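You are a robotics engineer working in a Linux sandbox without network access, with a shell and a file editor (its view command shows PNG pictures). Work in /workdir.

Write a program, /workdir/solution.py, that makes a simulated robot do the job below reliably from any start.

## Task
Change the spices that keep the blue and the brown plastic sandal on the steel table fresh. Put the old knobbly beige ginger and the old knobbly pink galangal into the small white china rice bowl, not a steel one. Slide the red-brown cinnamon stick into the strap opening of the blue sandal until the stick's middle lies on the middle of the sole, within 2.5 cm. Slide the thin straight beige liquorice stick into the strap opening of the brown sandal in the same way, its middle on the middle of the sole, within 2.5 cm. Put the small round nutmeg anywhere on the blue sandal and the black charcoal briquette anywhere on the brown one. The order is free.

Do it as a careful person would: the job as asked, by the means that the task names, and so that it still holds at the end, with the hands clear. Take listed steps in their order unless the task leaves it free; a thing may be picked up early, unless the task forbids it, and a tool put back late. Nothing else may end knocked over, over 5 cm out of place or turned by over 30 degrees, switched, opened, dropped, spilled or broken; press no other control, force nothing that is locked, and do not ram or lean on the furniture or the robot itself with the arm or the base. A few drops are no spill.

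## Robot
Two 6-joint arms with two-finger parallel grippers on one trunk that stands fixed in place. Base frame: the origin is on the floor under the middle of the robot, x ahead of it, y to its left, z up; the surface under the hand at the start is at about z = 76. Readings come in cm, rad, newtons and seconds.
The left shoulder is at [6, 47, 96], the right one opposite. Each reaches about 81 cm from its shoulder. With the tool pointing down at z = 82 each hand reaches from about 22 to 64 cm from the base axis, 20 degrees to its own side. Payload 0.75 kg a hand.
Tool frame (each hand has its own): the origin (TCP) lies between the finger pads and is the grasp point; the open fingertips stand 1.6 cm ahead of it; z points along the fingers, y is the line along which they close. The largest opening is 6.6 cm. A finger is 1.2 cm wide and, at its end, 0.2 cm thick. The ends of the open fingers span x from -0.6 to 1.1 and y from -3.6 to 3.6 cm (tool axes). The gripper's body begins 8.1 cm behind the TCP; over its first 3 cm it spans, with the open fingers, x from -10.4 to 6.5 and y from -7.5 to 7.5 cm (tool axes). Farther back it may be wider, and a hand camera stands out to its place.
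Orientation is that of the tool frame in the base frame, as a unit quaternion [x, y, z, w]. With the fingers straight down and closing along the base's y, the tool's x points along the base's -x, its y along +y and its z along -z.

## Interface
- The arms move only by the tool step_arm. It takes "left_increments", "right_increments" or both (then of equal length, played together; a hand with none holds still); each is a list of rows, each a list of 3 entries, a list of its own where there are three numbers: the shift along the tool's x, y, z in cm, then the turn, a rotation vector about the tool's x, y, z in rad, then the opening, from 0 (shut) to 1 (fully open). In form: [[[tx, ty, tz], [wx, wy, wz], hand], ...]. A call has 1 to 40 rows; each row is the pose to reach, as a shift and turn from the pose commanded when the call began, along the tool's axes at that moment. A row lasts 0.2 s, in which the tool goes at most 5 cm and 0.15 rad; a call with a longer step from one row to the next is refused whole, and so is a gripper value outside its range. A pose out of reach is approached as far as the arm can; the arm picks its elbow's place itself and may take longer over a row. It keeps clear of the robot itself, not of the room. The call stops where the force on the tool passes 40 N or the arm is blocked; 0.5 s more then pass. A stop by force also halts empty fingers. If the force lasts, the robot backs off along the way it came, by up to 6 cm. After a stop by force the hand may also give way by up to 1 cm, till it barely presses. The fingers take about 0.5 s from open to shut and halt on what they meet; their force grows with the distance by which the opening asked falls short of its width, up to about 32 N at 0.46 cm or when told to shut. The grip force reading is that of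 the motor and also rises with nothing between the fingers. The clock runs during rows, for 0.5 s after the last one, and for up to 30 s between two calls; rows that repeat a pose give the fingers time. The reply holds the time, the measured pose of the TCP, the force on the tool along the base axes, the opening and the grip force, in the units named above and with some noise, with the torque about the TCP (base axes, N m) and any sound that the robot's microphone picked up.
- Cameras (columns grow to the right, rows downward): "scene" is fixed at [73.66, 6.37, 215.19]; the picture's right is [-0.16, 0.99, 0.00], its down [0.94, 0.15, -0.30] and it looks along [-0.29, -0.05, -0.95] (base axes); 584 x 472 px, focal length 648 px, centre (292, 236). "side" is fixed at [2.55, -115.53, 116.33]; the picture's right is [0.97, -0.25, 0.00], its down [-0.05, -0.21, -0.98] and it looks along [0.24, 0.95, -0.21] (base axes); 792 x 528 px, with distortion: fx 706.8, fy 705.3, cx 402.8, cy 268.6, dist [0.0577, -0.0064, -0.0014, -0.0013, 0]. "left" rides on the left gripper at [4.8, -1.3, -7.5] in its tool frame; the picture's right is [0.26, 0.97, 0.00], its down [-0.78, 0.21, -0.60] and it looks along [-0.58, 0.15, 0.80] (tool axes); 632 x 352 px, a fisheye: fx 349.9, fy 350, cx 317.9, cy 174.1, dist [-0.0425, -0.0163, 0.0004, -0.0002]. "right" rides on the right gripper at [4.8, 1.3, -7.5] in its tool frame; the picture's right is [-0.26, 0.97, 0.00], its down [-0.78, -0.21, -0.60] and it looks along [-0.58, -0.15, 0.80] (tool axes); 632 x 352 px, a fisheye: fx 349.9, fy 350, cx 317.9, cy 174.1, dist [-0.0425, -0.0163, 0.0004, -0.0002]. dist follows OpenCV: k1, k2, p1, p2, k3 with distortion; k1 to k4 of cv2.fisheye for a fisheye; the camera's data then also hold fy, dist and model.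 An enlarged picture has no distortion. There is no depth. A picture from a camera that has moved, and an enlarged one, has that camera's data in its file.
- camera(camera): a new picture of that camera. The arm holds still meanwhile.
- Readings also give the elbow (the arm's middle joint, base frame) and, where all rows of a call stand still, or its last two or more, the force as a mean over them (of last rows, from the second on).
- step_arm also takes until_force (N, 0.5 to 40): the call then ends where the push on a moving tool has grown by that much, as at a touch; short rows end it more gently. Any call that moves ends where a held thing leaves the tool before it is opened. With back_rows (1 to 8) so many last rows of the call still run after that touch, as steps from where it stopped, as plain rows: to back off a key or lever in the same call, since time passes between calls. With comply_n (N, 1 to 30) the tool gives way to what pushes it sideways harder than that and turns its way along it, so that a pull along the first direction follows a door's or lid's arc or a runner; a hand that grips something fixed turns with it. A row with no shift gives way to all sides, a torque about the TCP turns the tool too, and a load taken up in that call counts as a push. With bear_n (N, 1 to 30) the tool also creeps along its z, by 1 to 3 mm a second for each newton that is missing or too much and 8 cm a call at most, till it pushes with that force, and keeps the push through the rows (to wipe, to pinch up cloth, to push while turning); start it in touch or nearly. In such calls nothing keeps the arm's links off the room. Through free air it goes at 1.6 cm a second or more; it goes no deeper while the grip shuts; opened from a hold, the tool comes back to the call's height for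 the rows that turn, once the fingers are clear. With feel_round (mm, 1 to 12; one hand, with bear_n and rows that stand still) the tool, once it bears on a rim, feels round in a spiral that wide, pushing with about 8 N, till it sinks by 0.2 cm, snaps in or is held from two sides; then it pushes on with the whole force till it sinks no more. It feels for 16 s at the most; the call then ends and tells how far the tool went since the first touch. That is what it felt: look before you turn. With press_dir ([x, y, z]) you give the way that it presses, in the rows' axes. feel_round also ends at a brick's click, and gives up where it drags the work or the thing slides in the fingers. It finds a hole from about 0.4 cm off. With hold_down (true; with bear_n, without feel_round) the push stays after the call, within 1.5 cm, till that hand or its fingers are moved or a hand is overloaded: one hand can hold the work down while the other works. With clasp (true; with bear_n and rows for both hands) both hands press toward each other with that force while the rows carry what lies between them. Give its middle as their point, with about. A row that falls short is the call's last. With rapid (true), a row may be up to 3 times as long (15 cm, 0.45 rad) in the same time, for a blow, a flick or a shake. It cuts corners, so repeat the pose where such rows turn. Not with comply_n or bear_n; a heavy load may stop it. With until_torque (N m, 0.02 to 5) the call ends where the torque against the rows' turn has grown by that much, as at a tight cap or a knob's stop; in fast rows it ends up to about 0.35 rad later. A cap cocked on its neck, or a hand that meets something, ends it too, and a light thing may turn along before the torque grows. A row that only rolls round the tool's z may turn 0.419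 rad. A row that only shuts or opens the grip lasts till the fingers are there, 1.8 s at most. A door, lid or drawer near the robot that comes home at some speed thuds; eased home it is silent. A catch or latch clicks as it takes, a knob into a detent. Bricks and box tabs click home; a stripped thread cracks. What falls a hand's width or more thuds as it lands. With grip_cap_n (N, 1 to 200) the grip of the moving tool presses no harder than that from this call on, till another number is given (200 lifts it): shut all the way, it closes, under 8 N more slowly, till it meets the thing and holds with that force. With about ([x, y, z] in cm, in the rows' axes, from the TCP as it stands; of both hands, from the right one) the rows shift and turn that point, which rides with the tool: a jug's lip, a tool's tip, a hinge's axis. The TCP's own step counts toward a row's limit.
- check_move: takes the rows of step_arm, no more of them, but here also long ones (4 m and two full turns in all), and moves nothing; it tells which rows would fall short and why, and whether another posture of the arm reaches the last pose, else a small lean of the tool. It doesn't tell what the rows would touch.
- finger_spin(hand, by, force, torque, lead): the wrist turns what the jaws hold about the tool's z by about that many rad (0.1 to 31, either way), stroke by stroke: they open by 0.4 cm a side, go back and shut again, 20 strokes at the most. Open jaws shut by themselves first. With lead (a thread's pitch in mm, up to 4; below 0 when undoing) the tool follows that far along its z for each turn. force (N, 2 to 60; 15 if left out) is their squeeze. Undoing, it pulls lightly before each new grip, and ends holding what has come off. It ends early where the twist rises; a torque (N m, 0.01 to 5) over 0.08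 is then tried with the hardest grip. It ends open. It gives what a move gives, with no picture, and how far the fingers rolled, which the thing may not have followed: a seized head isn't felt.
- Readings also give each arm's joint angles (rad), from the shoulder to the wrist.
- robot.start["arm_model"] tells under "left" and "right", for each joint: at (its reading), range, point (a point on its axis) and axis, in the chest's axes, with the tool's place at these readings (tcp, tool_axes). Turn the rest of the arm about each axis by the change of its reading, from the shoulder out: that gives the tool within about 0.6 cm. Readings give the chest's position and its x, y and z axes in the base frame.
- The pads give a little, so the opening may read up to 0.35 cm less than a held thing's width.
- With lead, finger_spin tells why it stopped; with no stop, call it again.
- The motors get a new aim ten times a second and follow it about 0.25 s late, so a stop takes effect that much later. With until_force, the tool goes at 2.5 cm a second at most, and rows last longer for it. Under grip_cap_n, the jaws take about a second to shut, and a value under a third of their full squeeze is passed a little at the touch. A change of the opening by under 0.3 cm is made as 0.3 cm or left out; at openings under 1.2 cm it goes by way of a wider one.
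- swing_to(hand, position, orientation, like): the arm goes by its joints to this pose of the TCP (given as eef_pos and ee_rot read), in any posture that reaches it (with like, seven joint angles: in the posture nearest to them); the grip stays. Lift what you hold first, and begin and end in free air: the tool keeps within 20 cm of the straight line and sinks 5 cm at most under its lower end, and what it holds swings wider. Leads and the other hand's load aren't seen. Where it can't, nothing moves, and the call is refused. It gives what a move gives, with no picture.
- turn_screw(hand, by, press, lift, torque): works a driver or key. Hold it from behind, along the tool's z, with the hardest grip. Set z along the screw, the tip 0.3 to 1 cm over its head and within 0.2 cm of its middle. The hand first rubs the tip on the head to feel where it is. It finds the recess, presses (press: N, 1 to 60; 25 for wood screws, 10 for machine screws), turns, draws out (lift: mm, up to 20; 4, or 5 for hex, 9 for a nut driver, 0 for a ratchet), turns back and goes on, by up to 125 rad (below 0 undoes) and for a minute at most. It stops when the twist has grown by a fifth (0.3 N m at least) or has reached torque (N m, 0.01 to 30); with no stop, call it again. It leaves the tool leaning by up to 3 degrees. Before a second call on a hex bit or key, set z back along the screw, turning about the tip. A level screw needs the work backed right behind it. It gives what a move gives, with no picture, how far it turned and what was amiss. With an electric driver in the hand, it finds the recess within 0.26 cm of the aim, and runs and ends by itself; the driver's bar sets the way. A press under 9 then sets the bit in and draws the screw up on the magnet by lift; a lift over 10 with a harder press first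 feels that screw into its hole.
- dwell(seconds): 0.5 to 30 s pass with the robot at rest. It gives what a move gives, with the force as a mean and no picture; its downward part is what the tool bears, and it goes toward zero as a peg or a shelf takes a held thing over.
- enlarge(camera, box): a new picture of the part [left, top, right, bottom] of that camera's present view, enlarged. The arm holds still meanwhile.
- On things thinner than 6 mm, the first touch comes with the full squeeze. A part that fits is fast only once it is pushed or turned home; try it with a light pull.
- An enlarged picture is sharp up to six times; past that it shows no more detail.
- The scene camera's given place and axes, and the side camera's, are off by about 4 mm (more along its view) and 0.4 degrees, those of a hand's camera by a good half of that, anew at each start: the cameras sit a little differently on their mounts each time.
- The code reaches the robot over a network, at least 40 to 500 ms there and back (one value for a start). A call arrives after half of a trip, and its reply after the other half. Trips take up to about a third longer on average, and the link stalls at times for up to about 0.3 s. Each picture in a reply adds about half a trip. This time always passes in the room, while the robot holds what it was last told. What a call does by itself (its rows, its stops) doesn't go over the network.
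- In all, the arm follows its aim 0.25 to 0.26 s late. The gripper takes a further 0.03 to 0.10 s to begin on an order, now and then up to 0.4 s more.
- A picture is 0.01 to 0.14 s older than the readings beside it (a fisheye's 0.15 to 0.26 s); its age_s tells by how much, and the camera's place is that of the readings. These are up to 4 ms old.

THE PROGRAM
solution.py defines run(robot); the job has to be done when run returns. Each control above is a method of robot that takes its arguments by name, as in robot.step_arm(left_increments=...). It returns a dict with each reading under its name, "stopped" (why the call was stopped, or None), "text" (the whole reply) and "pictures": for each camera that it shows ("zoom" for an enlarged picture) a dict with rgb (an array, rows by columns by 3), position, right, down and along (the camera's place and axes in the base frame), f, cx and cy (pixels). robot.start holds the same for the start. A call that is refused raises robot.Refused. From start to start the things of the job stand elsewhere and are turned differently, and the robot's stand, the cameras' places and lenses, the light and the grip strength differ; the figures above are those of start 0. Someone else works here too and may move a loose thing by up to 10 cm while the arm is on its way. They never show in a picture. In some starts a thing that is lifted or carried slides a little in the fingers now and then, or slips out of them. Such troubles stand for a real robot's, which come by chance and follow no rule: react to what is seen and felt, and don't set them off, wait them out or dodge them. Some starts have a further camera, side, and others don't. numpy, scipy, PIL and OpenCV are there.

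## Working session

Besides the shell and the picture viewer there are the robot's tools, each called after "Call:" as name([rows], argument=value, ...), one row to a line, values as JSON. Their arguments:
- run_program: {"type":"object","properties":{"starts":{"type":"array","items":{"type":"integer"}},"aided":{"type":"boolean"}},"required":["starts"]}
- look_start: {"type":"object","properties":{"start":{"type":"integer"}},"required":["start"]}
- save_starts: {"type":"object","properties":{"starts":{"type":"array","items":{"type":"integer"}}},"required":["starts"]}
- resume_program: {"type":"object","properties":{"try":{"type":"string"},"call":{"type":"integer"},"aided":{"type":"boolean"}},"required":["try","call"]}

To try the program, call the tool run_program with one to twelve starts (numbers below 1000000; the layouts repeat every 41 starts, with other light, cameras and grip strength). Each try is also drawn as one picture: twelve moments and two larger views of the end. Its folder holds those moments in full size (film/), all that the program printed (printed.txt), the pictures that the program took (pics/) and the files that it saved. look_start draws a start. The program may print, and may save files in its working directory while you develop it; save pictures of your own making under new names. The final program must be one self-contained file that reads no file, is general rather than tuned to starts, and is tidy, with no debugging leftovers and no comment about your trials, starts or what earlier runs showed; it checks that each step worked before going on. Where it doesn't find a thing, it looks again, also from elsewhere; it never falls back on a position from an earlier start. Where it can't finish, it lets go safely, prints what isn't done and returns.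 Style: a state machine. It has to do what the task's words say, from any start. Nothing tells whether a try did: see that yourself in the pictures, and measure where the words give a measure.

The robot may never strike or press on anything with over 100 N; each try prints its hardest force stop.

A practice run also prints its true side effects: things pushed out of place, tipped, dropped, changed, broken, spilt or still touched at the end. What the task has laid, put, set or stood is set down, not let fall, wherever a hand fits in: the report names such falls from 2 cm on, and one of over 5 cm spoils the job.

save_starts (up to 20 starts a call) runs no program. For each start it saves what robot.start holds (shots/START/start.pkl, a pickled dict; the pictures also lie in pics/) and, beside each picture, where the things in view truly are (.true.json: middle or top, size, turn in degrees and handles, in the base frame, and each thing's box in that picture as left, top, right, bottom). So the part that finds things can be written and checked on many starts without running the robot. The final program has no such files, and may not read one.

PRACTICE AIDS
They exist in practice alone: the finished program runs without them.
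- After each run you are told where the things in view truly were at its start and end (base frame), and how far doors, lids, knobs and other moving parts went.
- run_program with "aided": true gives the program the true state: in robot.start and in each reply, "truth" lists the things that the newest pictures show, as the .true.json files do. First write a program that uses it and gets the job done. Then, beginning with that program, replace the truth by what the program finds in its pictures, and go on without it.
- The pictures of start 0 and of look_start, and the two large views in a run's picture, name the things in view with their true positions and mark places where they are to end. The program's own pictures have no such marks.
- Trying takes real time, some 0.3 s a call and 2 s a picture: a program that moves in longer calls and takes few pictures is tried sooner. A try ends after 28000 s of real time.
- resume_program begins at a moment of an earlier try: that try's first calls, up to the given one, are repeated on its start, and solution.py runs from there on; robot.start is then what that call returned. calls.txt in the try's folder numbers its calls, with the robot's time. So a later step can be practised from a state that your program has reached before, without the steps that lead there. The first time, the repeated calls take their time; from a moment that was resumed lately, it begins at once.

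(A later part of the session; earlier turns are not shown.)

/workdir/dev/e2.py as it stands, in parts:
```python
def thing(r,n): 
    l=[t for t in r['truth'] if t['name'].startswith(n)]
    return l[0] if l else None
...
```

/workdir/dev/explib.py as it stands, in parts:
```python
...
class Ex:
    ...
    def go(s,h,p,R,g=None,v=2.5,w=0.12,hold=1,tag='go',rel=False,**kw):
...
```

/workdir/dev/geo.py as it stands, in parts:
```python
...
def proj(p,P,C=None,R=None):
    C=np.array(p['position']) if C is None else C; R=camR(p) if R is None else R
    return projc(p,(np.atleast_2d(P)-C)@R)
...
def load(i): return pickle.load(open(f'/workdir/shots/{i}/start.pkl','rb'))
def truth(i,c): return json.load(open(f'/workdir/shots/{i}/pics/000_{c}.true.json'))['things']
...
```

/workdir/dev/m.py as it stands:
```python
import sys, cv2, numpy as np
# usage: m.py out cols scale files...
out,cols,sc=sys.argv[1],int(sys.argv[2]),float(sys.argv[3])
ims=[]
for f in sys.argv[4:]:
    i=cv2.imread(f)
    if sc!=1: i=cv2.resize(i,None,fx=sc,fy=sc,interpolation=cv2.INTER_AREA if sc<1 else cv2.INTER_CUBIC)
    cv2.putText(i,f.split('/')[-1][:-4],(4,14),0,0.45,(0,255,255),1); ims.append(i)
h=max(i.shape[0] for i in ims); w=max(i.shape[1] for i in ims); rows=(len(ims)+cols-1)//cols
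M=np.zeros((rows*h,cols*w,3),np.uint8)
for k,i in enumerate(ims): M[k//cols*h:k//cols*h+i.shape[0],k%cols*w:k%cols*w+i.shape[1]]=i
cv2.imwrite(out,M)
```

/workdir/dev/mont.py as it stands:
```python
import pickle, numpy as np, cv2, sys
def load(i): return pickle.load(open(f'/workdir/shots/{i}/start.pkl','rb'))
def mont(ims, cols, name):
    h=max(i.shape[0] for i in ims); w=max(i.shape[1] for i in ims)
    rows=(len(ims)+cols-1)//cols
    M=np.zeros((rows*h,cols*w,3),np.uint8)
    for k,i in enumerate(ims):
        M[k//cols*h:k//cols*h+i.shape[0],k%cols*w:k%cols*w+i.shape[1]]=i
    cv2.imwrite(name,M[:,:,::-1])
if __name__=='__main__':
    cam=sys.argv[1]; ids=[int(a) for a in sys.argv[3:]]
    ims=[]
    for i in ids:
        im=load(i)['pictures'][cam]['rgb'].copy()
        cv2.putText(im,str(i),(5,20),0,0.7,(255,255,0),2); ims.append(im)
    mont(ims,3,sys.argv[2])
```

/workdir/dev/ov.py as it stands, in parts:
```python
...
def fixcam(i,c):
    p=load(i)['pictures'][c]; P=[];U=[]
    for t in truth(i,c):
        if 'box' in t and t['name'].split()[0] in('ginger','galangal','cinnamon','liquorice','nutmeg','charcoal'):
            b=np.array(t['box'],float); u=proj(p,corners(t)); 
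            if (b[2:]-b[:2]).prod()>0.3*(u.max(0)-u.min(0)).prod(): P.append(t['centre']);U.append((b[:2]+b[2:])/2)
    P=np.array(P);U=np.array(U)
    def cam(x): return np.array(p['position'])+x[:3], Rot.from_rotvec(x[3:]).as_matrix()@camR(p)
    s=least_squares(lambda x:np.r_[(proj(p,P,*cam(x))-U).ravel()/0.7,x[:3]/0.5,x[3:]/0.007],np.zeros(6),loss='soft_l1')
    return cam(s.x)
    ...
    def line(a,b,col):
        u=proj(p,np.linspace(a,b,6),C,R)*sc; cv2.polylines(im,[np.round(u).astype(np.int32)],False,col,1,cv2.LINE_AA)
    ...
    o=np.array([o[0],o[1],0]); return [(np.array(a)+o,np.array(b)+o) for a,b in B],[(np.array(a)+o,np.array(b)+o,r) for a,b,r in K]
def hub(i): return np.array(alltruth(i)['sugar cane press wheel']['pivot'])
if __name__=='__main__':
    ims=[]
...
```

View /workdir/view/b.png

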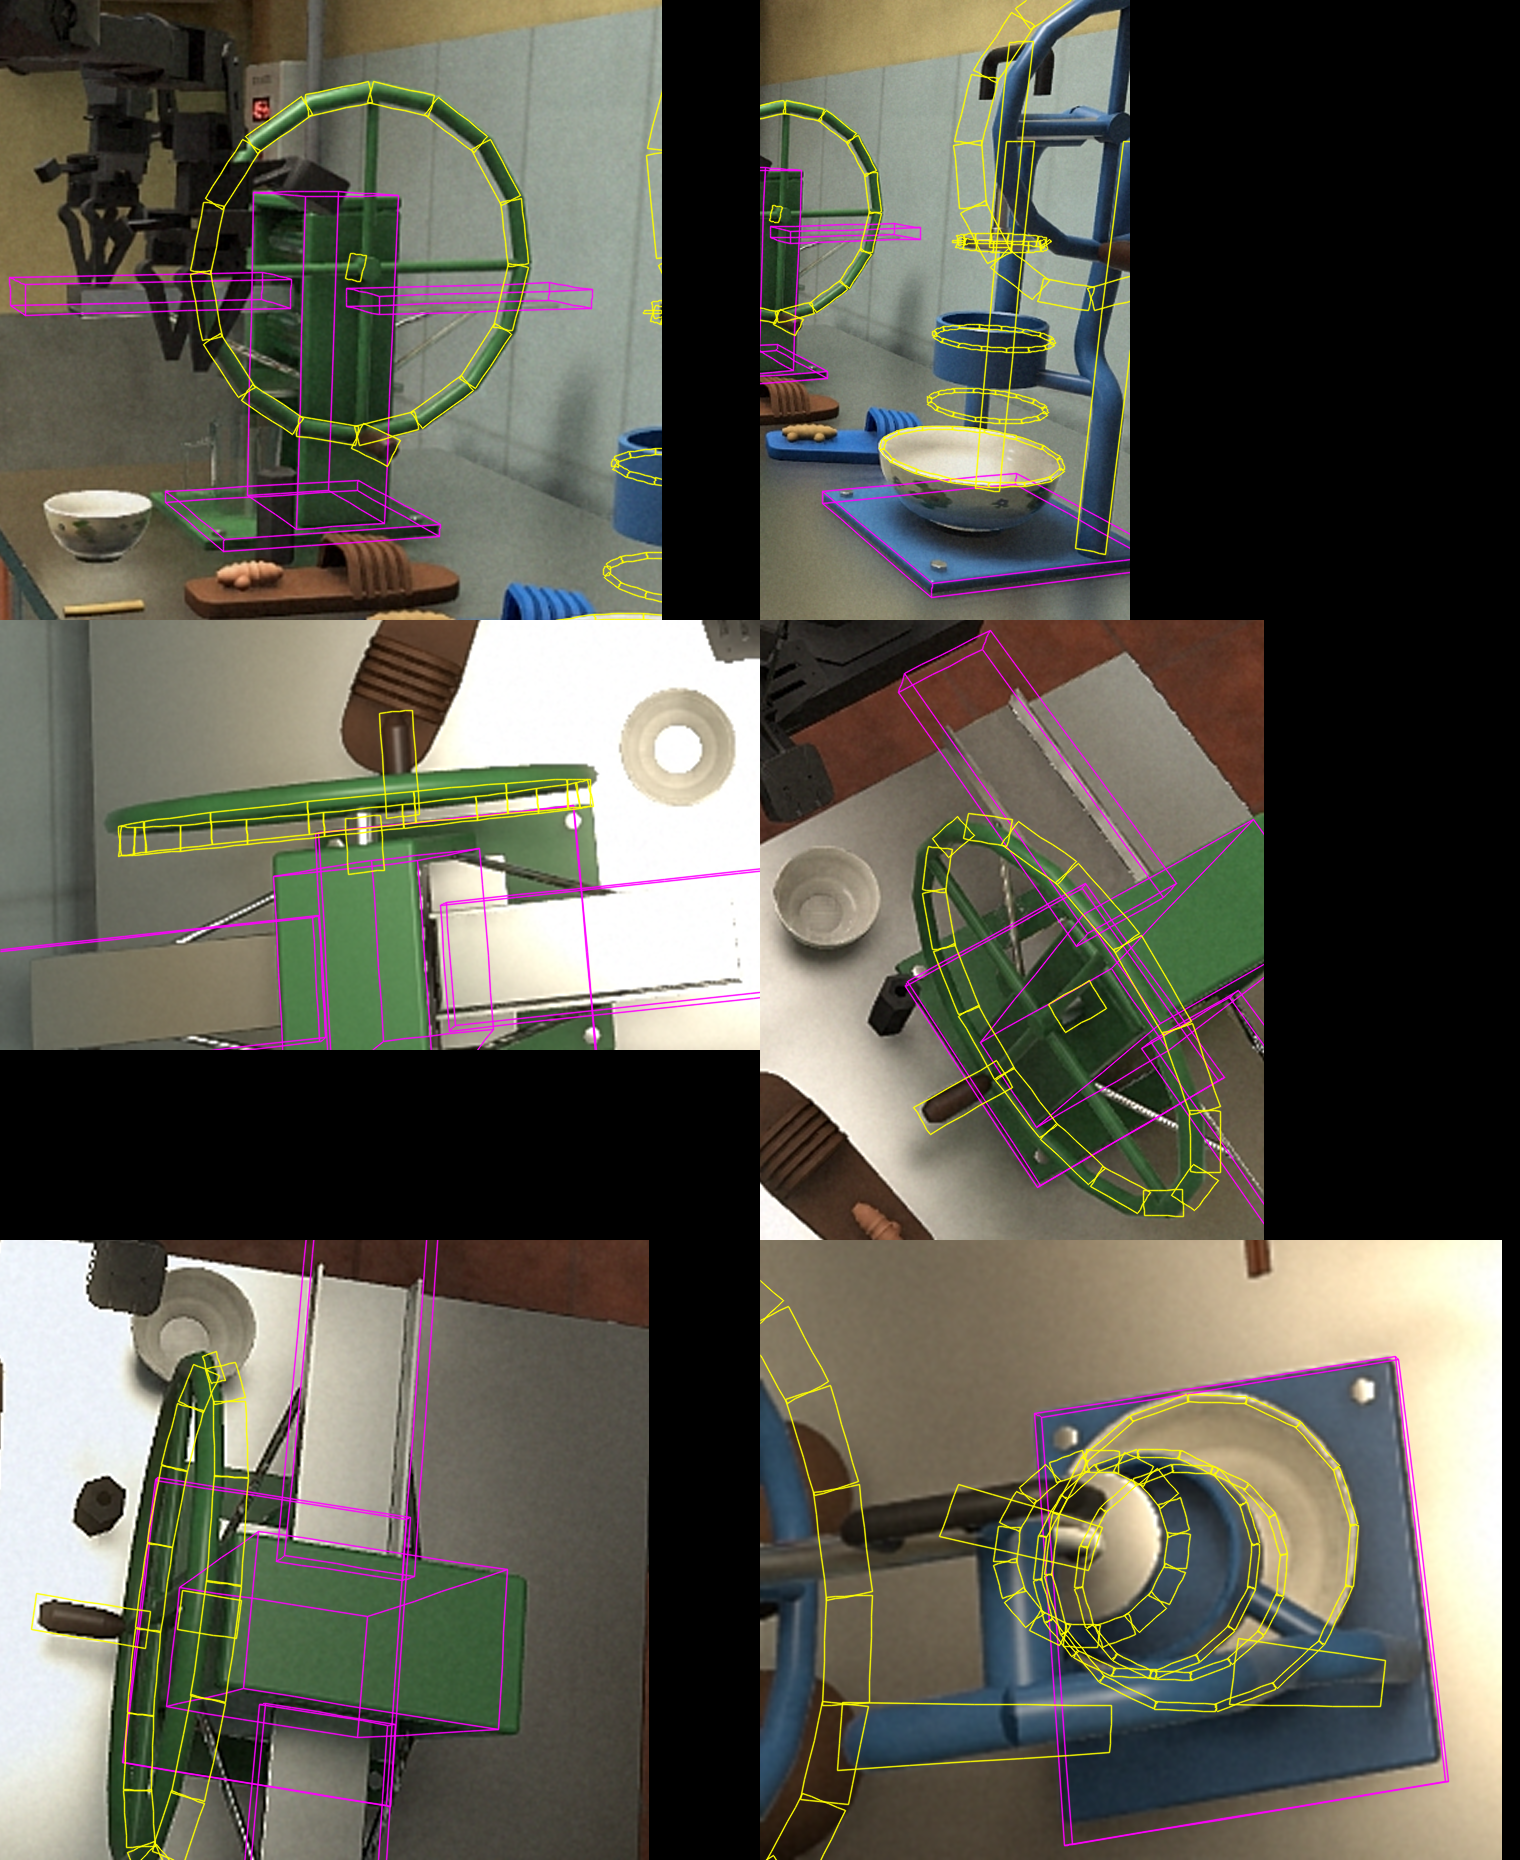

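View /workdir/view/a.png

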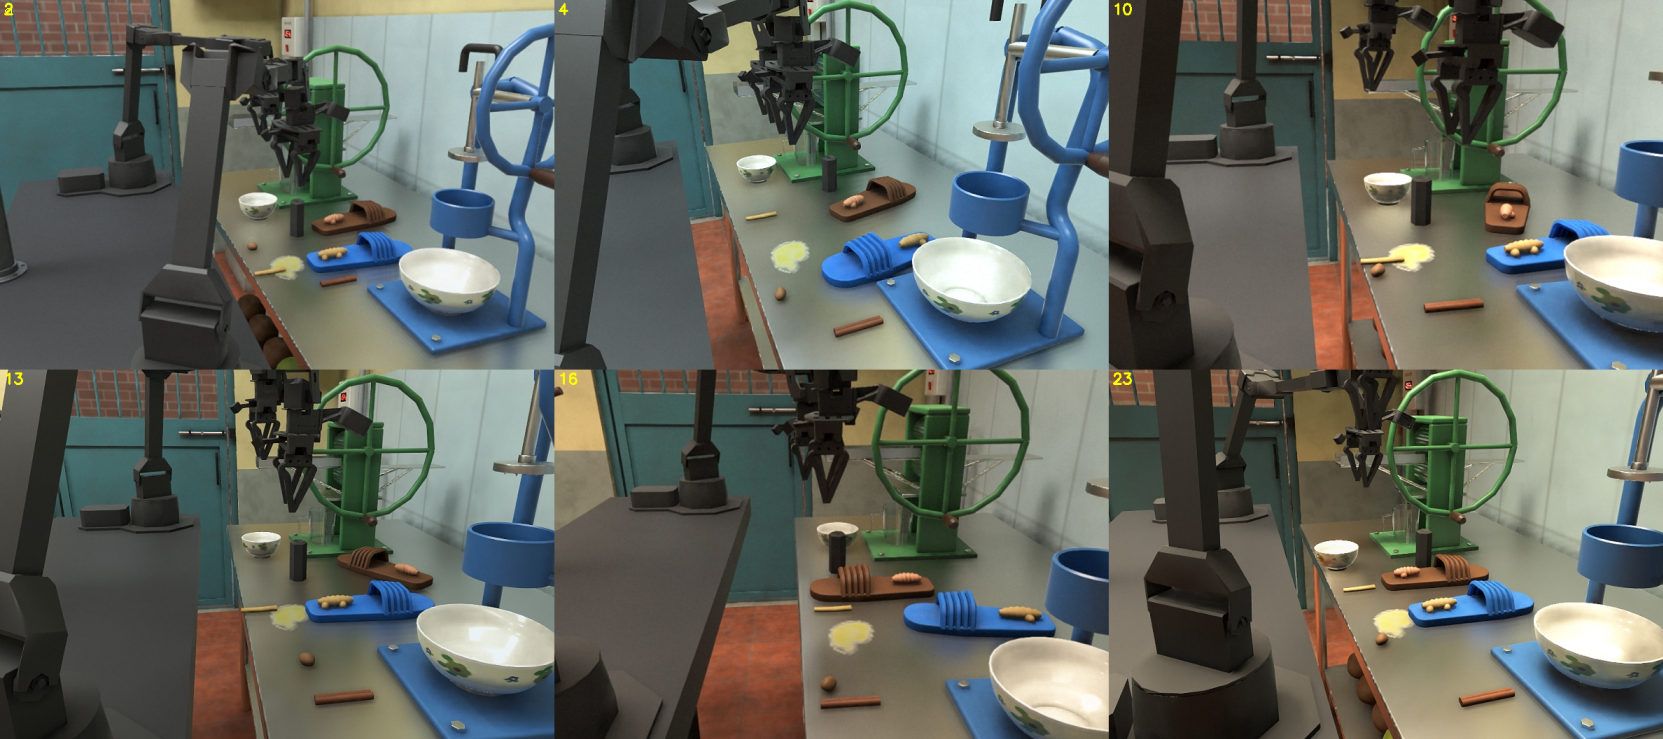

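```bash
cd /workdir; cat > dev/ov2.py <<'E'
import sys; sys.path.insert(0,'/workdir/dev')
from ov import *
L=pickle.load(open('runs/003_start0/log.pkl','rb'))
Z=[(k,r) for k,r in enumerate(L) if r.get('pictures') and k>0]
print([(k,r['tag']) for k,r in Z])
Cs,Rs=fixcam(0,'scene'); Cd,Rd=fixcam(0,'side')
def plane(p,C,R,O,ex,ey,xr,yr,s=28):
    X,Y=np.meshgrid(np.arange(xr[0],xr[1],1/s),np.arange(yr[1],yr[0],-1/s))
    P=np.array(O)+X.reshape(-1,1)*ex+Y.reshape(-1,1)*ey
    u=(proj(p,P,C,R)-0.5).astype(np.float32)
    im=cv2.remap(p['rgb'],u[:,0].reshape(X.shape),u[:,1].reshape(X.shape),cv2.INTER_CUBIC)
    im=(255*(im/255.)**0.6).astype(np.uint8); g=im.copy()
    for x in range(int(np.ceil(xr[0])),int(xr[1])+1):
        c=int((x-xr[0])*s); cv2.line(g,(c,0),(c,im.shape[0]),(255,0,0) if x%5==0 else (255,255,255),1)
    for y in range(int(np.ceil(yr[0])),int(yr[1])+1):
        c=int((yr[1]-y)*s); cv2.line(g,(0,c),(im.shape[1],c),(255,0,0) if y%5==0 else (255,255,255),1)
    im=cv2.addWeighted(im,0.65,g,0.35,0)
    cv2.drawMarker(im,(int(-xr[0]*s),int(yr[1]*s)),(0,255,0),0,14,1); return im
zp=lambda k:L[k]['pictures']['zoom']
ks=[k for k,r in Z if r['tag']=='zoomscene']; kd=[k for k,r in Z if r['tag']=='zoomside']
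a=np.radians(-17); ex=np.array([np.cos(a),np.sin(a),0]); ey=np.array([-np.sin(a),np.cos(a),0]); X,Y,Zz=np.eye(3)
ims=[plane(zp(ks[0]),Cs,Rs,(59,-14.4,77.8),ex,ey,(-14,14),(-6.5,6.5)),plane(zp(ks[1]),Cs,Rs,(51.2,4,77.8),X,Y,(-14,14),(-6.5,6.5)),
 plane(zp(kd[5]),Cd,Rd,(51.2,4,77.8),X,Zz,(-14,14),(-3,7)),plane(zp(ks[1]),Cs,Rs,(51.2,4,81.7),X,Y,(-14,14),(-6.5,6.5))]
mont(ims,2,'view/a.png')
r=L[kd[3]-1]; p=np.array(r['right_eef_pos']); r2=L[kd[1]-1]; p2=np.array(r2['right_eef_pos'])
mont([plane(zp(kd[3]),Cd,Rd,p,X,Zz,(-8,12),(-3,17),24),plane(zp(kd[1]),Cd,Rd,p2,X,Zz,(-10,10),(-3,27),20),plane(load(0)['pictures']['scene'],Cs,Rs,(0,0,83.3),X,Y,(-30,30),(-70,60),5)],3,'view/b.png')
E
python3 dev/ov2.py; python3 dev/m.py view/c.png 1 1 view/a.png view/b.png
```

```text
[(3, 'zoomside'), (5, 'zoomside'), (7, 'zoomside'), (9, 'zoomside'), (10, 'right'), (12, 'zoomside'), (13, 'zoomside'), (14, 'zoomside'), (15, 'zoomscene'), (16, 'zoomscene'), (17, 'zoomscene'), (18, 'scene'), (20, 'right'), (22, 'right'), (24, 'right'), (25, 'zoomside'), (39, 'zoomside')]
```

View /workdir/view/c.png

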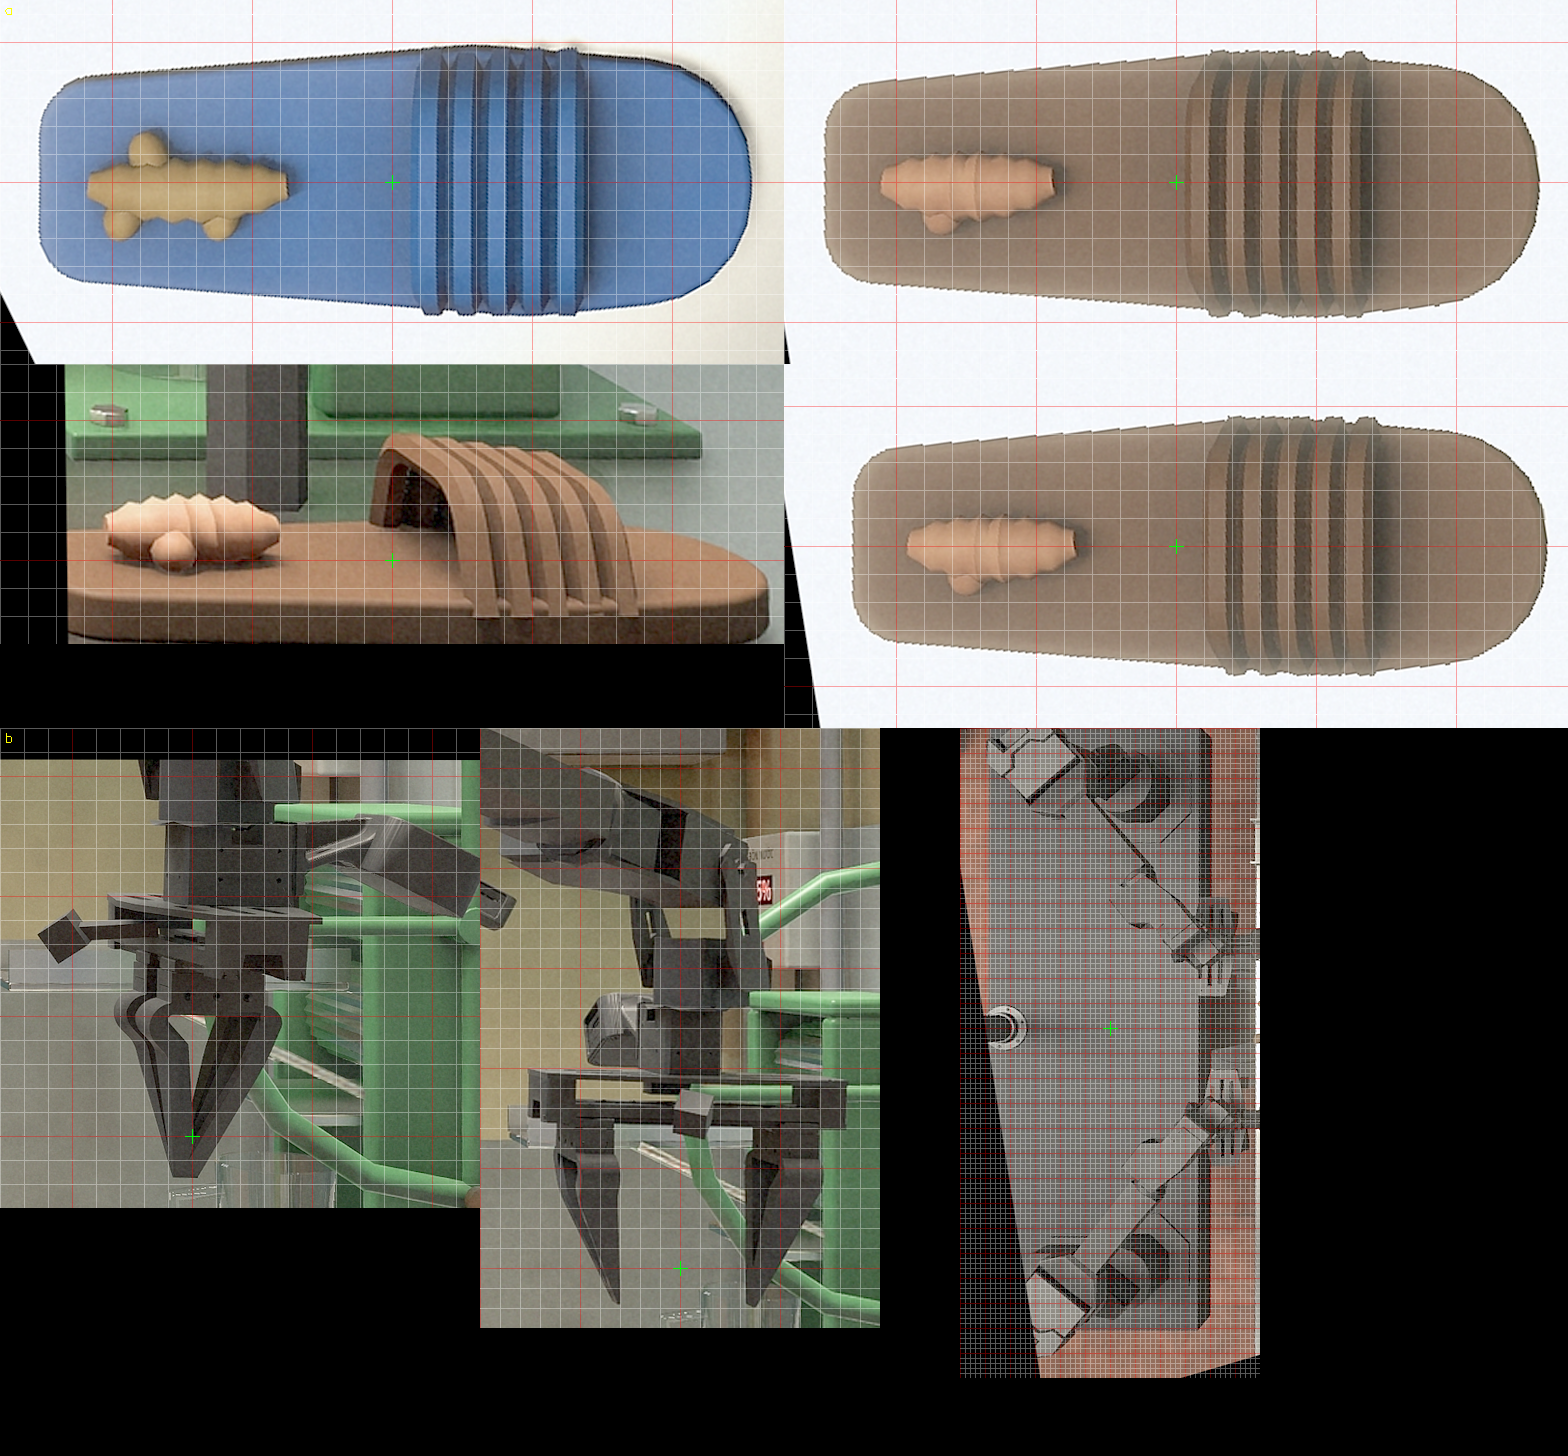

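```bash
cd /workdir; mkdir -p src; cat > src/p1_core.py <<'E'
"""Change the spices on the blue and the brown sandal.

The program is a state machine (class Job).  It surveys the table with the scene camera, chooses
a thing that is not yet where it belongs, plans a grasp and a way that keep clear of the two
machines, aims with the hand's camera, carries the thing, sets it down and surveys again, until
the pictures show that all six things are in place.  Lengths are in cm, angles in rad.
"""
import itertools
from dataclasses import dataclass, replace

import cv2
import numpy as np
from scipy import ndimage
from scipy.optimize import least_squares
from scipy.spatial.transform import Rotation

# ------------------------------------------------------------------------------------------------
# The things of the job and their shapes
# ------------------------------------------------------------------------------------------------

TABLE = 76.0
SOLE = TABLE + 1.8
BOWL_RIM = TABLE + 5.6
BOWL_WALL = np.array([(0, 0.5), (2.3, 0.6), (3.7, 1.7), (4.7, 3.5), (5.15, 5.5)])  # radius, height
HALF_SOLE = np.array([(-12.7, 2.1), (-12.2, 3.05), (-11.0, 3.55), (0, 4.5), (3, 4.7), (7, 4.5),
                      (10, 4.2), (11.5, 3.3), (12.45, 1.8), (12.8, 0.3)])  # along, half width
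STRAP_FROM, STRAP_TO, STRAP_HEIGHT = 1.1, 7.1, 4.2

ROOTS = ("galangal", "ginger")
STICKS = ("liquorice", "cinnamon")
SANDALS = ("blue sandal", "brown sandal")
GOAL = {"galangal": "bowl", "ginger": "bowl", "liquorice": "brown sandal", "cinnamon": "blue sandal",
        "nutmeg": "blue sandal", "charcoal": "brown sandal"}


@dataclass(frozen=True)
class Shape:
    """Size of a thing that is carried, and how the fingers treat it."""
    length: float
    width: float
    height: float
    openings: tuple
    squeeze: float


SHAPES = {"ginger": Shape(7.1, 2.2, 2.1, (5.8, 5.0), 14),
          "galangal": Shape(6.1, 2.3, 2.3, (5.4, 4.4), 14),
          "cinnamon": Shape(8.0, 1.4, 1.0, (4.2, 3.0), 11),
          "liquorice": Shape(7.1, 1.0, 0.9, (4.0, 2.8), 11),
          "nutmeg": Shape(2.6, 2.0, 1.9, (4.8, 3.8), 11),
          "charcoal": Shape(4.0, 3.5, 9.0, (6.6, 5.8), 16)}
FALLEN_CHARCOAL = Shape(9.0, 4.0, 3.5, (6.6, 6.0), 16)


@dataclass(frozen=True)
class Thing:
    """Where a thing lies: its middle, its heading and the height of what it rests on."""
    name: str
    x: float
    y: float
    yaw: float = 0.0
    floor: float = TABLE
    fallen: bool = False

    @property
    def shape(self):
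        return FALLEN_CHARCOAL if self.fallen else SHAPES[self.name]

    @property
    def upright(self):
        return self.name == "charcoal" and not self.fallen

    @property
    def xy(self):
        return np.array([self.x, self.y])

    @property
    def centre(self):
        return np.array([self.x, self.y, self.floor + self.shape.height / 2])

    @property
    def axis(self):
        return np.array([np.cos(self.yaw), np.sin(self.yaw), 0.0])

    def to_local(self, xy):
        """Along and across this thing, from its middle."""
        return (np.asarray(xy)[..., :2] - self.xy) @ turn(2, self.yaw)[:2, :2]

    def to_world(self, along, across=0.0):
        return self.xy + turn(2, self.yaw)[:2, :2] @ (along, across)

    def balls(self):
        """Spheres (x, y, z, radius) about the middle that fill the thing."""
        s = self.shape
        if self.upright:
            return np.array([(0, 0, z, 2.0) for z in np.linspace(-2.6, 2.6, 4)])
        radius = s.width / 2
        reach = s.length / 2 - radius
        return np.array([(x, 0, 0, radius) for x in np.linspace(-reach, reach, 5)])


# ------------------------------------------------------------------------------------------------
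# Geometry and the arms
# ------------------------------------------------------------------------------------------------

UP = np.array([0.0, 0.0, 1.0])
FINGERS_DOWN = np.diag([-1.0, 1.0, -1.0])
FULL_OPENING = 6.6
FINGER_TIP, FINGER_MIDDLE = 1.6, 0.25  # the tips' z and the pads' x in the tool frame
JOINTS = [0, 1, 3, 4, 5, 6]


def turn(axis, angle):
    """Rotation matrices about x, y or z for an angle or an array of them."""
    angle = np.asarray(angle, float)
    i, j = (axis + 1) % 3, (axis + 2) % 3
    out = np.zeros(angle.shape + (3, 3))
    out[..., axis, axis] = 1
    out[..., i, i] = out[..., j, j] = np.cos(angle)
    out[..., j, i] = np.sin(angle)
    out[..., i, j] = -np.sin(angle)
    return out


def apply(rot, vec):
    return (rot @ np.asarray(vec, float)[..., None])[..., 0]


def rotvec(rot):
    return Rotation.from_matrix(rot).as_rotvec()


def norm(vec):
    return np.linalg.norm(vec, axis=-1)


def wrap(angle, period=2 * np.pi):
    return (angle + period / 2) % period - period / 2


def combinations(*choices):
    """One array for each list of choices; together they run through all combinations."""
    return np.array(list(itertools.product(*choices)), float).T


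def finger_balls():
    """Spheres of one finger, with y counted from its pad; the first six are its tip."""
    levels = [(1.35, 0.6, 0.25), (0.55, 0.9, 0.35), (-0.6, 1.35, 0.55), (-2.0, 1.85, 0.8),
              (-3.5, 2.4, 1.1), (-5.0, 3.0, 1.4), (-6.8, 2.4, 1.6)]
    return np.array([(FINGER_MIDDLE * (z > -3) + side * (half - r), r, z, r)
                     for z, half, r in levels for side in (-1, 1)])


class Arm:
    """Kinematics of one arm and the spheres that stand for it in collision checks."""

    FINGER = finger_balls()
    TIPS = 12
    LINKS = [(0.0, 4.0), (0.12, 3.7), (0.24, 3.7), (0.36, 3.6), (0.5, 3.0), (0.66, 3.0), (0.82, 3.2),
             (1.0, 4.2)]  # from the wrist to the elbow: share of the way, radius

    def __init__(self, name, start):
        model = start["arm_model"][name]
        points = np.array(model["point"])[JOINTS] + start["chest position"]
        axes = np.array(model["axis"])[JOINTS]
        self.name = name
        self.sign = np.sign(axes[0, 2])
        self.shoulder = points[1]
        self.upper, self.fore = norm(points[2] - points[1]), norm(points[4] - points[2])
        self.hand = norm(np.array(model["tcp"]) + start["chest position"] - points[4])
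        self.kink = np.arccos((points[2, 2] - points[1, 2]) / self.upper) - model["at"][1]
        if (points[2] - points[1])[:2] @ (points[4] - points[1])[:2] < 0:
            self.kink = -self.kink - 2 * model["at"][1]
        self.low, self.high = np.array(model["range"])[JOINTS].T + np.array([[0.05], [-0.05]])
        self.low[2], self.low[4] = self.kink + 0.36, 0.25  # neither stretched nor a straight wrist
        body = [(x, y, -8.7, 2.0) for x in (-1.6, 1.6) for y in np.linspace(-6, 6, 6)]
        body += [(5.5, 1.4 * self.sign, -8.4, 1.4), (0, 0, -11.5, 3.2), (0, 0, -15.3, 3.7),
                 (-5, 0, -12, 2.1), (-8.6, 0.7, -11.3, 2.7), (-8.6, -0.7, -11.3, 2.7)]
        self.body = np.array(body)

    def frames(self, q):
        """TCP, tool axes, elbow and wrist for joint angles (..., 6)."""
        q = np.asarray(q, float)
        waist = turn(2, self.sign * q[..., 0])
        elbow = self.shoulder + self.upper * (waist @ turn(1, q[..., 1] + self.kink))[..., 2]
        rot = waist @ turn(1, q[..., 1] + q[..., 2])
        wrist = elbow + self.fore * rot[..., 2]
        rot = rot @ turn(2, self.sign * q[..., 3]) @ turn(1, q[..., 4]) @ turn(2, self.sign * q[..., 5])
        return wrist + self.hand * rot[..., 2], rot, elbow, wrist

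    def pose(self, q):
        return self.frames(q)[:2]

    def solve(self, pos, rot):
        """Joint angles for tool poses, elbow up, and whether they lie in the working range."""
        w = pos - self.hand * rot[..., 2] - self.shoulder
        out = np.hypot(w[..., 0], w[..., 1])
        cosine = (out ** 2 + w[..., 2] ** 2 - self.upper ** 2 - self.fore ** 2) / (2 * self.upper * self.fore)
        bend = np.arccos(np.clip(cosine, -1, 1))
        lean = np.arctan2(out, w[..., 2]) - np.arctan2(self.fore * np.sin(bend),
                                                       self.upper + self.fore * np.cos(bend))
        waist = np.arctan2(w[..., 1], w[..., 0])
        m = np.swapaxes(turn(2, waist) @ turn(1, lean + bend), -1, -2) @ rot
        q = np.stack([self.sign * waist, lean - self.kink, bend + self.kink,
                      self.sign * np.arctan2(m[..., 1, 2], m[..., 0, 2]),
                      np.arccos(np.clip(m[..., 2, 2], -1, 1)),
                      self.sign * np.arctan2(m[..., 2, 1], -m[..., 2, 0])], -1)
        return q, np.all((q >= self.low) & (q <= self.high), -1)

    def strain(self, q):
        """A cost that grows near full stretch, a straight wrist and the joints' stops."""
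        room = np.minimum(q - self.low, self.high - q)
        return (np.maximum(0, 1 - room / (0.2, 0.12, 0.3, 0.6, 0.4, 0.35)) ** 2).sum(-1)

    def balls(self, q, opening, load=None):
        """Centres (n, k, 3) and radii: finger tips, load, rest of the hand, arm."""
        pos, rot, elbow, wrist = self.frames(q)
        fingers = np.repeat(self.FINGER, 2, 0)
        sides = np.resize([1.0, -1.0], len(fingers))
        parts = [fingers[:self.TIPS], np.zeros((0, 4)) if load is None else load, fingers[self.TIPS:], self.body]
        balls = np.concatenate(parts)
        side = np.concatenate([sides[:self.TIPS], np.zeros(len(parts[1])), sides[self.TIPS:],
                               np.zeros(len(self.body))])
        local = np.repeat(balls[None, :, :3], len(pos), 0)
        moved = side != 0
        local[:, moved, 1] = side[moved] * (balls[moved, 1] + np.reshape(opening, (-1, 1)) / 2)
        share, radius = np.array(self.LINKS).T
        fore = wrist[:, None] + share[:, None] * (elbow - wrist)[:, None]
        upper = elbow[:, None] + np.array([[0.2], [0.4]]) * (self.shoulder - elbow)[:, None]
        centres = np.concatenate([pos[:, None] + local @ np.swapaxes(rot, 1, 2), fore, upper], 1)
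        return centres, np.concatenate([balls[:, 3], radius, (4.0, 4.0)])

    def self_clearance(self, q):
        """Distance of the hand's camera mount from the forearm."""
        pos, rot, elbow, wrist = self.frames(q)
        mount = pos + apply(rot, self.body[-1, :3] * (1, 0, 1)) - wrist
        line = (elbow - wrist) / self.fore
        along = np.clip((mount * line).sum(-1), 0, self.fore)
        return norm(mount - along[..., None] * line) - 6.5
E
cat > src/p2_plan.py <<'E'


# ------------------------------------------------------------------------------------------------
# Free space
# ------------------------------------------------------------------------------------------------

WHEEL_HEIGHT, WHEEL_RADIUS = TABLE + 28.5, 17.0

# Parts of the machines, in x and y from the wheel's middle or the shaver's spindle, z above the table.
# Boxes: two corners.  Rods: two ends and a radius.  Discs: middle, axis, radius, half thickness.
PRESS = {"boxes": [((-15, 1.7, 0), (9.5, 23.7, 1.7)), ((-5.2, 4.2, 0), (5.2, 21.4, 36)),
                   ((-26.5, 8.2, 23.5), (30, 17.2, 27.3)), ((-16, 8.5, 0), (-5, 17, 11.5))],
         "rods": [((0, 0, 11.5), (0, -6.1, 11.5), 1.4), ((-5, 5, 14), (-18, 8.7, 24), 0.6),
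                  ((-5, 20.5, 14), (-18, 16.7, 24), 0.6)],
         "discs": [((0, 0, 28.5), 1, 18.0, 1.1)]}
SHAVER = {"boxes": [((-12, -10.8, 0), (12, 10.8, 1.7)), ((-1.5, -13, 37), (9, 8, 44)),
                    ((-11, -70, 0), (25, -20, 32))],
          "rods": [((0, 0, 30), (0, 0, 48), 1.3), ((-3, 0, 47), (3, 0, 47), 3.0),
                   ((6.5, 9.3, 0), (6.5, 9.3, 17), 1.7), ((6.5, 9.3, 17), (6.5, 6.5, 24), 1.7),
                   ((6.5, 6.5, 24), (6.5, 6.5, 42), 1.9), ((6.5, -8, 0), (6.5, -8, 42), 3.0),
                   ((0, -13, 29), (0, -22, 29), 2.0)],
          "discs": [((-1.5, 0, 7), 2, 8.8, 2.0), ((-1.5, 0, 3.5), 2, 7.3, 1.5), ((0, 0, 19.1), 2, 5.7, 3.6),
                    ((0, 0, 30.5), 2, 4.2, 1.0), ((0, -13.4, 40), 1, 13.0, 1.3)]}
PLATFORM = ((-30, -62, -10), (18, 62, 7.5))


def outside(*gaps):
    """Signed distance from a shape whose extent along each of its axes is passed by these gaps."""
    widest = gaps[0]
    for gap in gaps[1:]:
        widest = np.maximum(widest, gap)
    return np.sqrt(sum(np.maximum(gap, 0) ** 2 for gap in gaps)) + np.minimum(widest, 0)


def segment_distance(coords, a, b):
    a, line = np.asarray(a, float), np.subtract(b, a)
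    share = np.clip(sum((c - s) * d for c, s, d in zip(coords, a, line)) / max(line @ line, 1e-9), 0, 1)
    return np.sqrt(sum((c - s - share * d) ** 2 for c, s, d in zip(coords, a, line)))


def sandal_frame(sandal, x, y):
    c, s = np.cos(sandal.yaw), np.sin(sandal.yaw)
    return c * (x - sandal.x) + s * (y - sandal.y), c * (y - sandal.y) - s * (x - sandal.x)


def sole_gap(sandal, x, y):
    """How far a point lies outside the sole's outline; below zero on the sole."""
    along, across = sandal_frame(sandal, x, y)
    return np.maximum(np.abs(along) - 12.75, np.abs(across) - np.interp(along, *HALF_SOLE[:-2].T))


class Space:
    """A grid of the distance to the nearest obstacle; table and soles are reckoned apart."""

    ORIGIN, SIZE, STEP, RANGE = np.array([4.0, -82.0, TABLE - 1]), (84, 160, 62), 0.7, 8.0

    def __init__(self, grid=None):
        shape = tuple(int(s / self.STEP) for s in self.SIZE)
        self.grid = np.full(shape, self.RANGE, np.float32) if grid is None else grid.copy()
        self.sandals = []

    def stamp(self, low, high, distance, margin=0.0):
        first = np.maximum(((np.asarray(low) - self.RANGE - self.ORIGIN) / self.STEP).astype(int), 0)
        last = np.minimum(((np.asarray(high) + self.RANGE - self.ORIGIN) / self.STEP).astype(int) + 1,
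                          self.grid.shape)
        if np.all(last > first):
            coords = np.ix_(*[(o + self.STEP * np.arange(a, b)).astype(np.float32)
                              for o, a, b in zip(self.ORIGIN, first, last)])
            part = self.grid[tuple(slice(a, b) for a, b in zip(first, last))]
            np.minimum(part, distance(*coords) - margin, out=part, casting="unsafe")

    def add_box(self, low, high, margin):
        self.stamp(low, high, lambda *c: outside(*[np.maximum(a - v, v - b) for v, a, b in zip(c, low, high)]),
                   margin)

    def add_rod(self, a, b, radius, margin=0.0):
        self.stamp(np.minimum(a, b) - radius, np.maximum(a, b) + radius,
                   lambda *c: segment_distance(c, a, b) - radius, margin)

    def add_disc(self, centre, axis, radius, half, margin):
        def distance(*coords):
            offs = [v - c for v, c in zip(coords, centre)]
            along = offs.pop(axis)
            return outside(np.hypot(*offs) - radius, np.abs(along) - half)
        extent = np.where(np.arange(3) == axis, half, radius)
        self.stamp(centre - extent, centre + extent, distance, margin)

    def add_machine(self, parts, xy, margin=0.6):
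        base = np.array([xy[0], xy[1], TABLE])
        for low, high in parts.get("boxes", ()):
            self.add_box(base + low, base + high, margin)
        for a, b, radius in parts.get("rods", ()):
            self.add_rod(base + a, base + b, radius, margin)
        for centre, axis, radius, half in parts.get("discs", ()):
            self.add_disc(base + centre, axis, radius, half, margin)

    def add_thing(self, thing):
        base = np.array([thing.x, thing.y, TABLE])
        if thing.name in SANDALS:
            def strap(x, y, z):
                along, across = sandal_frame(thing, x, y)
                arch = outside(np.abs(across) - 2.3, z - (SOLE + STRAP_HEIGHT - 2.5)) - 2.5
                return outside(arch, np.maximum(STRAP_FROM - along, along - STRAP_TO))
            self.stamp(base - (9, 9, 0), base + (9, 9, 6), strap, 0.1)
            self.sandals.append(thing)
        elif thing.name == "bowl":
            def wall(x, y, z):
                coords = np.hypot(x - thing.x, y - thing.y), z - TABLE
                return np.min([segment_distance(coords, a, b) for a, b in zip(BOWL_WALL, BOWL_WALL[1:])], 0)
            self.stamp(base - (5.4, 5.4, 0), base + (5.4, 5.4, 5.6), wall, 0.25)
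        elif thing.upright:
            self.add_disc(thing.centre, 2, 2.0, 4.5, 0.5)
        else:
            balls = thing.balls()
            reach = balls[-1, 0] * thing.axis
            self.add_rod(thing.centre - reach, thing.centre + reach, balls[0, 3], 0.1)

    def add_arm(self, arm, q):
        centres, radii = arm.balls(q[None], FULL_OPENING)
        for centre, radius in zip(centres[0], radii):
            if radius > 1:
                self.add_rod(centre, centre, radius, 2.0)
        self.add_rod(arm.shoulder, arm.frames(q)[2], 4.0, 2.0)

    def distance(self, points):
        index = np.moveaxis((points - self.ORIGIN) / self.STEP, -1, 0)
        return ndimage.map_coordinates(self.grid, index, order=1, mode="nearest")

    def sole_distance(self, points):
        x, y, z = np.moveaxis(points, -1, 0)
        return np.min([outside(sole_gap(s, x, y), z - SOLE) for s in self.sandals]
                      + [np.full(x.shape, self.RANGE)], 0)

    def clearance(self, arm, q, opening, load=None, floor=None):
        """The least room round the arm; finger tips and load may touch what is no higher than floor."""
        points, radii = arm.balls(np.atleast_2d(q), opening, load)
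        table, soles = points[..., 2] - TABLE, self.sole_distance(points)
        if floor is not None:
            low = arm.TIPS + (0 if load is None else len(load))
            table[:, :low] = self.RANGE
            if floor > TABLE + 1:
                soles[:, :low] = self.RANGE
        room = (np.minimum(self.distance(points), np.minimum(table, soles)) - radii).min(1)
        return np.minimum(room, 3 * arm.self_clearance(np.atleast_2d(q)))


# ------------------------------------------------------------------------------------------------
# Ways through free space
# ------------------------------------------------------------------------------------------------

JOINT_SWEEP = np.array([55, 55, 40, 20, 20, 11])  # about how far the hand goes for 1 rad of each joint
TRAVEL_HEIGHT = TABLE + 16


def joint_line(a, b, step=1.2):
    return np.linspace(a, b, int(norm((b - a) * JOINT_SWEEP) / step) + 2)


class Wayfinder:
    """Finds a way in joint space: up, across and down if that is free, else by two random trees."""

    def __init__(self, space, arm, opening, load=None):
        self.arm = arm
        self.room = lambda q: space.clearance(arm, q, opening, load)
        self.rng = np.random.default_rng(0)

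    def rise(self, q):
        """Joint angles that take the hand from q toward the travel height, as far as it is free."""
        pos, rot = self.arm.pose(q)
        best, best_gain = q[None], 0.0
        inward = (self.arm.shoulder - pos) * (1, 1, 0) / norm((self.arm.shoulder - pos)[:2])
        for way in (UP, UP - rot[:, 2], UP + inward, -rot[:, 2], 0.5 * UP + inward):
            points = pos + np.arange(13)[:, None] * way / norm(way)
            qs, ok = self.arm.solve(points, rot)
            room = self.room(qs)
            ok &= (room >= np.minimum(room[0] - 0.1, 2.5)) & (points[:, 2] <= TRAVEL_HEIGHT + 1)
            ok[1:] &= np.abs(np.diff(qs, axis=0)).max(1) < 0.3
            ok[0] = True
            count = len(ok) if ok.all() else int(np.argmin(ok))
            gain = points[count - 1, 2] - pos[2] + 2 * (min(room[count - 1], 3) - min(room[0], 3))
            if gain > best_gain + 0.5:
                best, best_gain = np.vstack([q, qs[1:count]]), gain
        return best

    def find(self, start, goal):
        """Joint angles from start to goal in small steps, or None."""
        out, back = self.rise(start), self.rise(goal)
        for margin, rounds in ((3.0, 150), (1.8, 300), (0.7, 600)):
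            middle = self.connect(out[-1], back[-1], margin, rounds)
            if middle is not None:
                corners = np.vstack([out[:-1], middle, back[-2::-1]]) if len(back) > 1 \
                    else np.vstack([out[:-1], middle])
                return np.vstack([start] + [joint_line(a, b, 0.5)[1:] for a, b in zip(corners, corners[1:])])
        return None

    def connect(self, start, goal, margin, rounds):
        ends = np.array([start, goal])
        end_room = self.room(ends) - 0.15
        end_pos = self.arm.pose(ends)[0]
        lowest = min(end_pos[:, 2].min(), TRAVEL_HEIGHT) - (3.5 - margin) * 2

        def free(a, b):
            """The part of the line from a toward b that is free."""
            qs = joint_line(a, b)
            away = norm((qs[:, None] - ends) * JOINT_SWEEP)
            need = np.minimum(margin, (end_room + 0.1 * np.maximum(away - 2, 0)).min(1))
            ok = (self.room(qs) >= need) & (self.arm.pose(qs)[0][:, 2] >= lowest)
            return qs if ok.all() else qs[:max(int(np.argmin(ok)) - 1, 0)]

        def joined(a, b):
            part = free(a, b)
            return len(part) > 0 and np.allclose(part[-1], b)

        if joined(start, goal):
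            return ends
        low = np.maximum(ends.min(0) - (0.3, 0.7, 0.2, 0.6, 0.5, 1.0), self.arm.low)
        high = np.minimum(ends.max(0) + (0.3, 0.1, 0.8, 0.6, 0.5, 1.0), self.arm.high)
        trees = [([start], [0]), ([goal], [0])]
        for count in range(rounds):
            aim = self.rng.uniform(low, high)
            for second, (nodes, parents) in enumerate(trees[::1 if count % 2 else -1]):
                near = int(np.argmin(norm((np.array(nodes) - aim) * JOINT_SWEEP)))
                part = free(nodes[near], aim)
                if len(part) < 2:
                    break
                nodes.append(part[-1])
                parents.append(near)
                if second and np.allclose(part[-1], aim):
                    return self.shorten(self.branch(*trees[0])[::-1] + self.branch(*trees[1])[1:], joined)
                aim = part[-1]
        return None

    @staticmethod
    def branch(nodes, parents):
        index = [len(nodes) - 1]
        while index[-1]:
            index.append(parents[index[-1]])
        return [nodes[i] for i in index]

    def shorten(self, corners, joined):
        path = np.vstack([corners[0]] + [joint_line(a, b, 4.0)[1:] for a, b in zip(corners, corners[1:])])
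        for _ in range(60):
            i, j = np.sort(self.rng.integers(len(path), size=2))
            if j > i + 1 and joined(path[i], path[j]):
                path = np.vstack([path[:i], joint_line(path[i], path[j], 4.0), path[j + 1:]])
        return path


# ------------------------------------------------------------------------------------------------
# Grasps and places
# ------------------------------------------------------------------------------------------------

@dataclass
class Grasps:
    """Tool poses in the frame of a thing, after it has been turned by `twist` about the vertical."""
    twist: np.ndarray
    pos: np.ndarray
    rot: np.ndarray
    opening: np.ndarray
    cost: np.ndarray

    def take(self, index):
        return Grasps(self.twist[index], self.pos[index], self.rot[index], self.opening[index], self.cost[index])

    def on(self, thing):
        heading = turn(2, thing.yaw + self.twist)
        return thing.centre + apply(heading, self.pos), heading @ self.rot

    def load(self, thing):
        """The thing's spheres in the tool frame, for a single grasp."""
        balls = thing.balls()
        return np.column_stack([(balls[:, :3] - self.pos) @ self.rot, balls[:, 3]])


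@dataclass
class Places:
    """Poses in which a thing may be let go: its middle and axes, and the height of what bears it."""
    pos: np.ndarray
    rot: np.ndarray
    cost: np.ndarray
    floor: float
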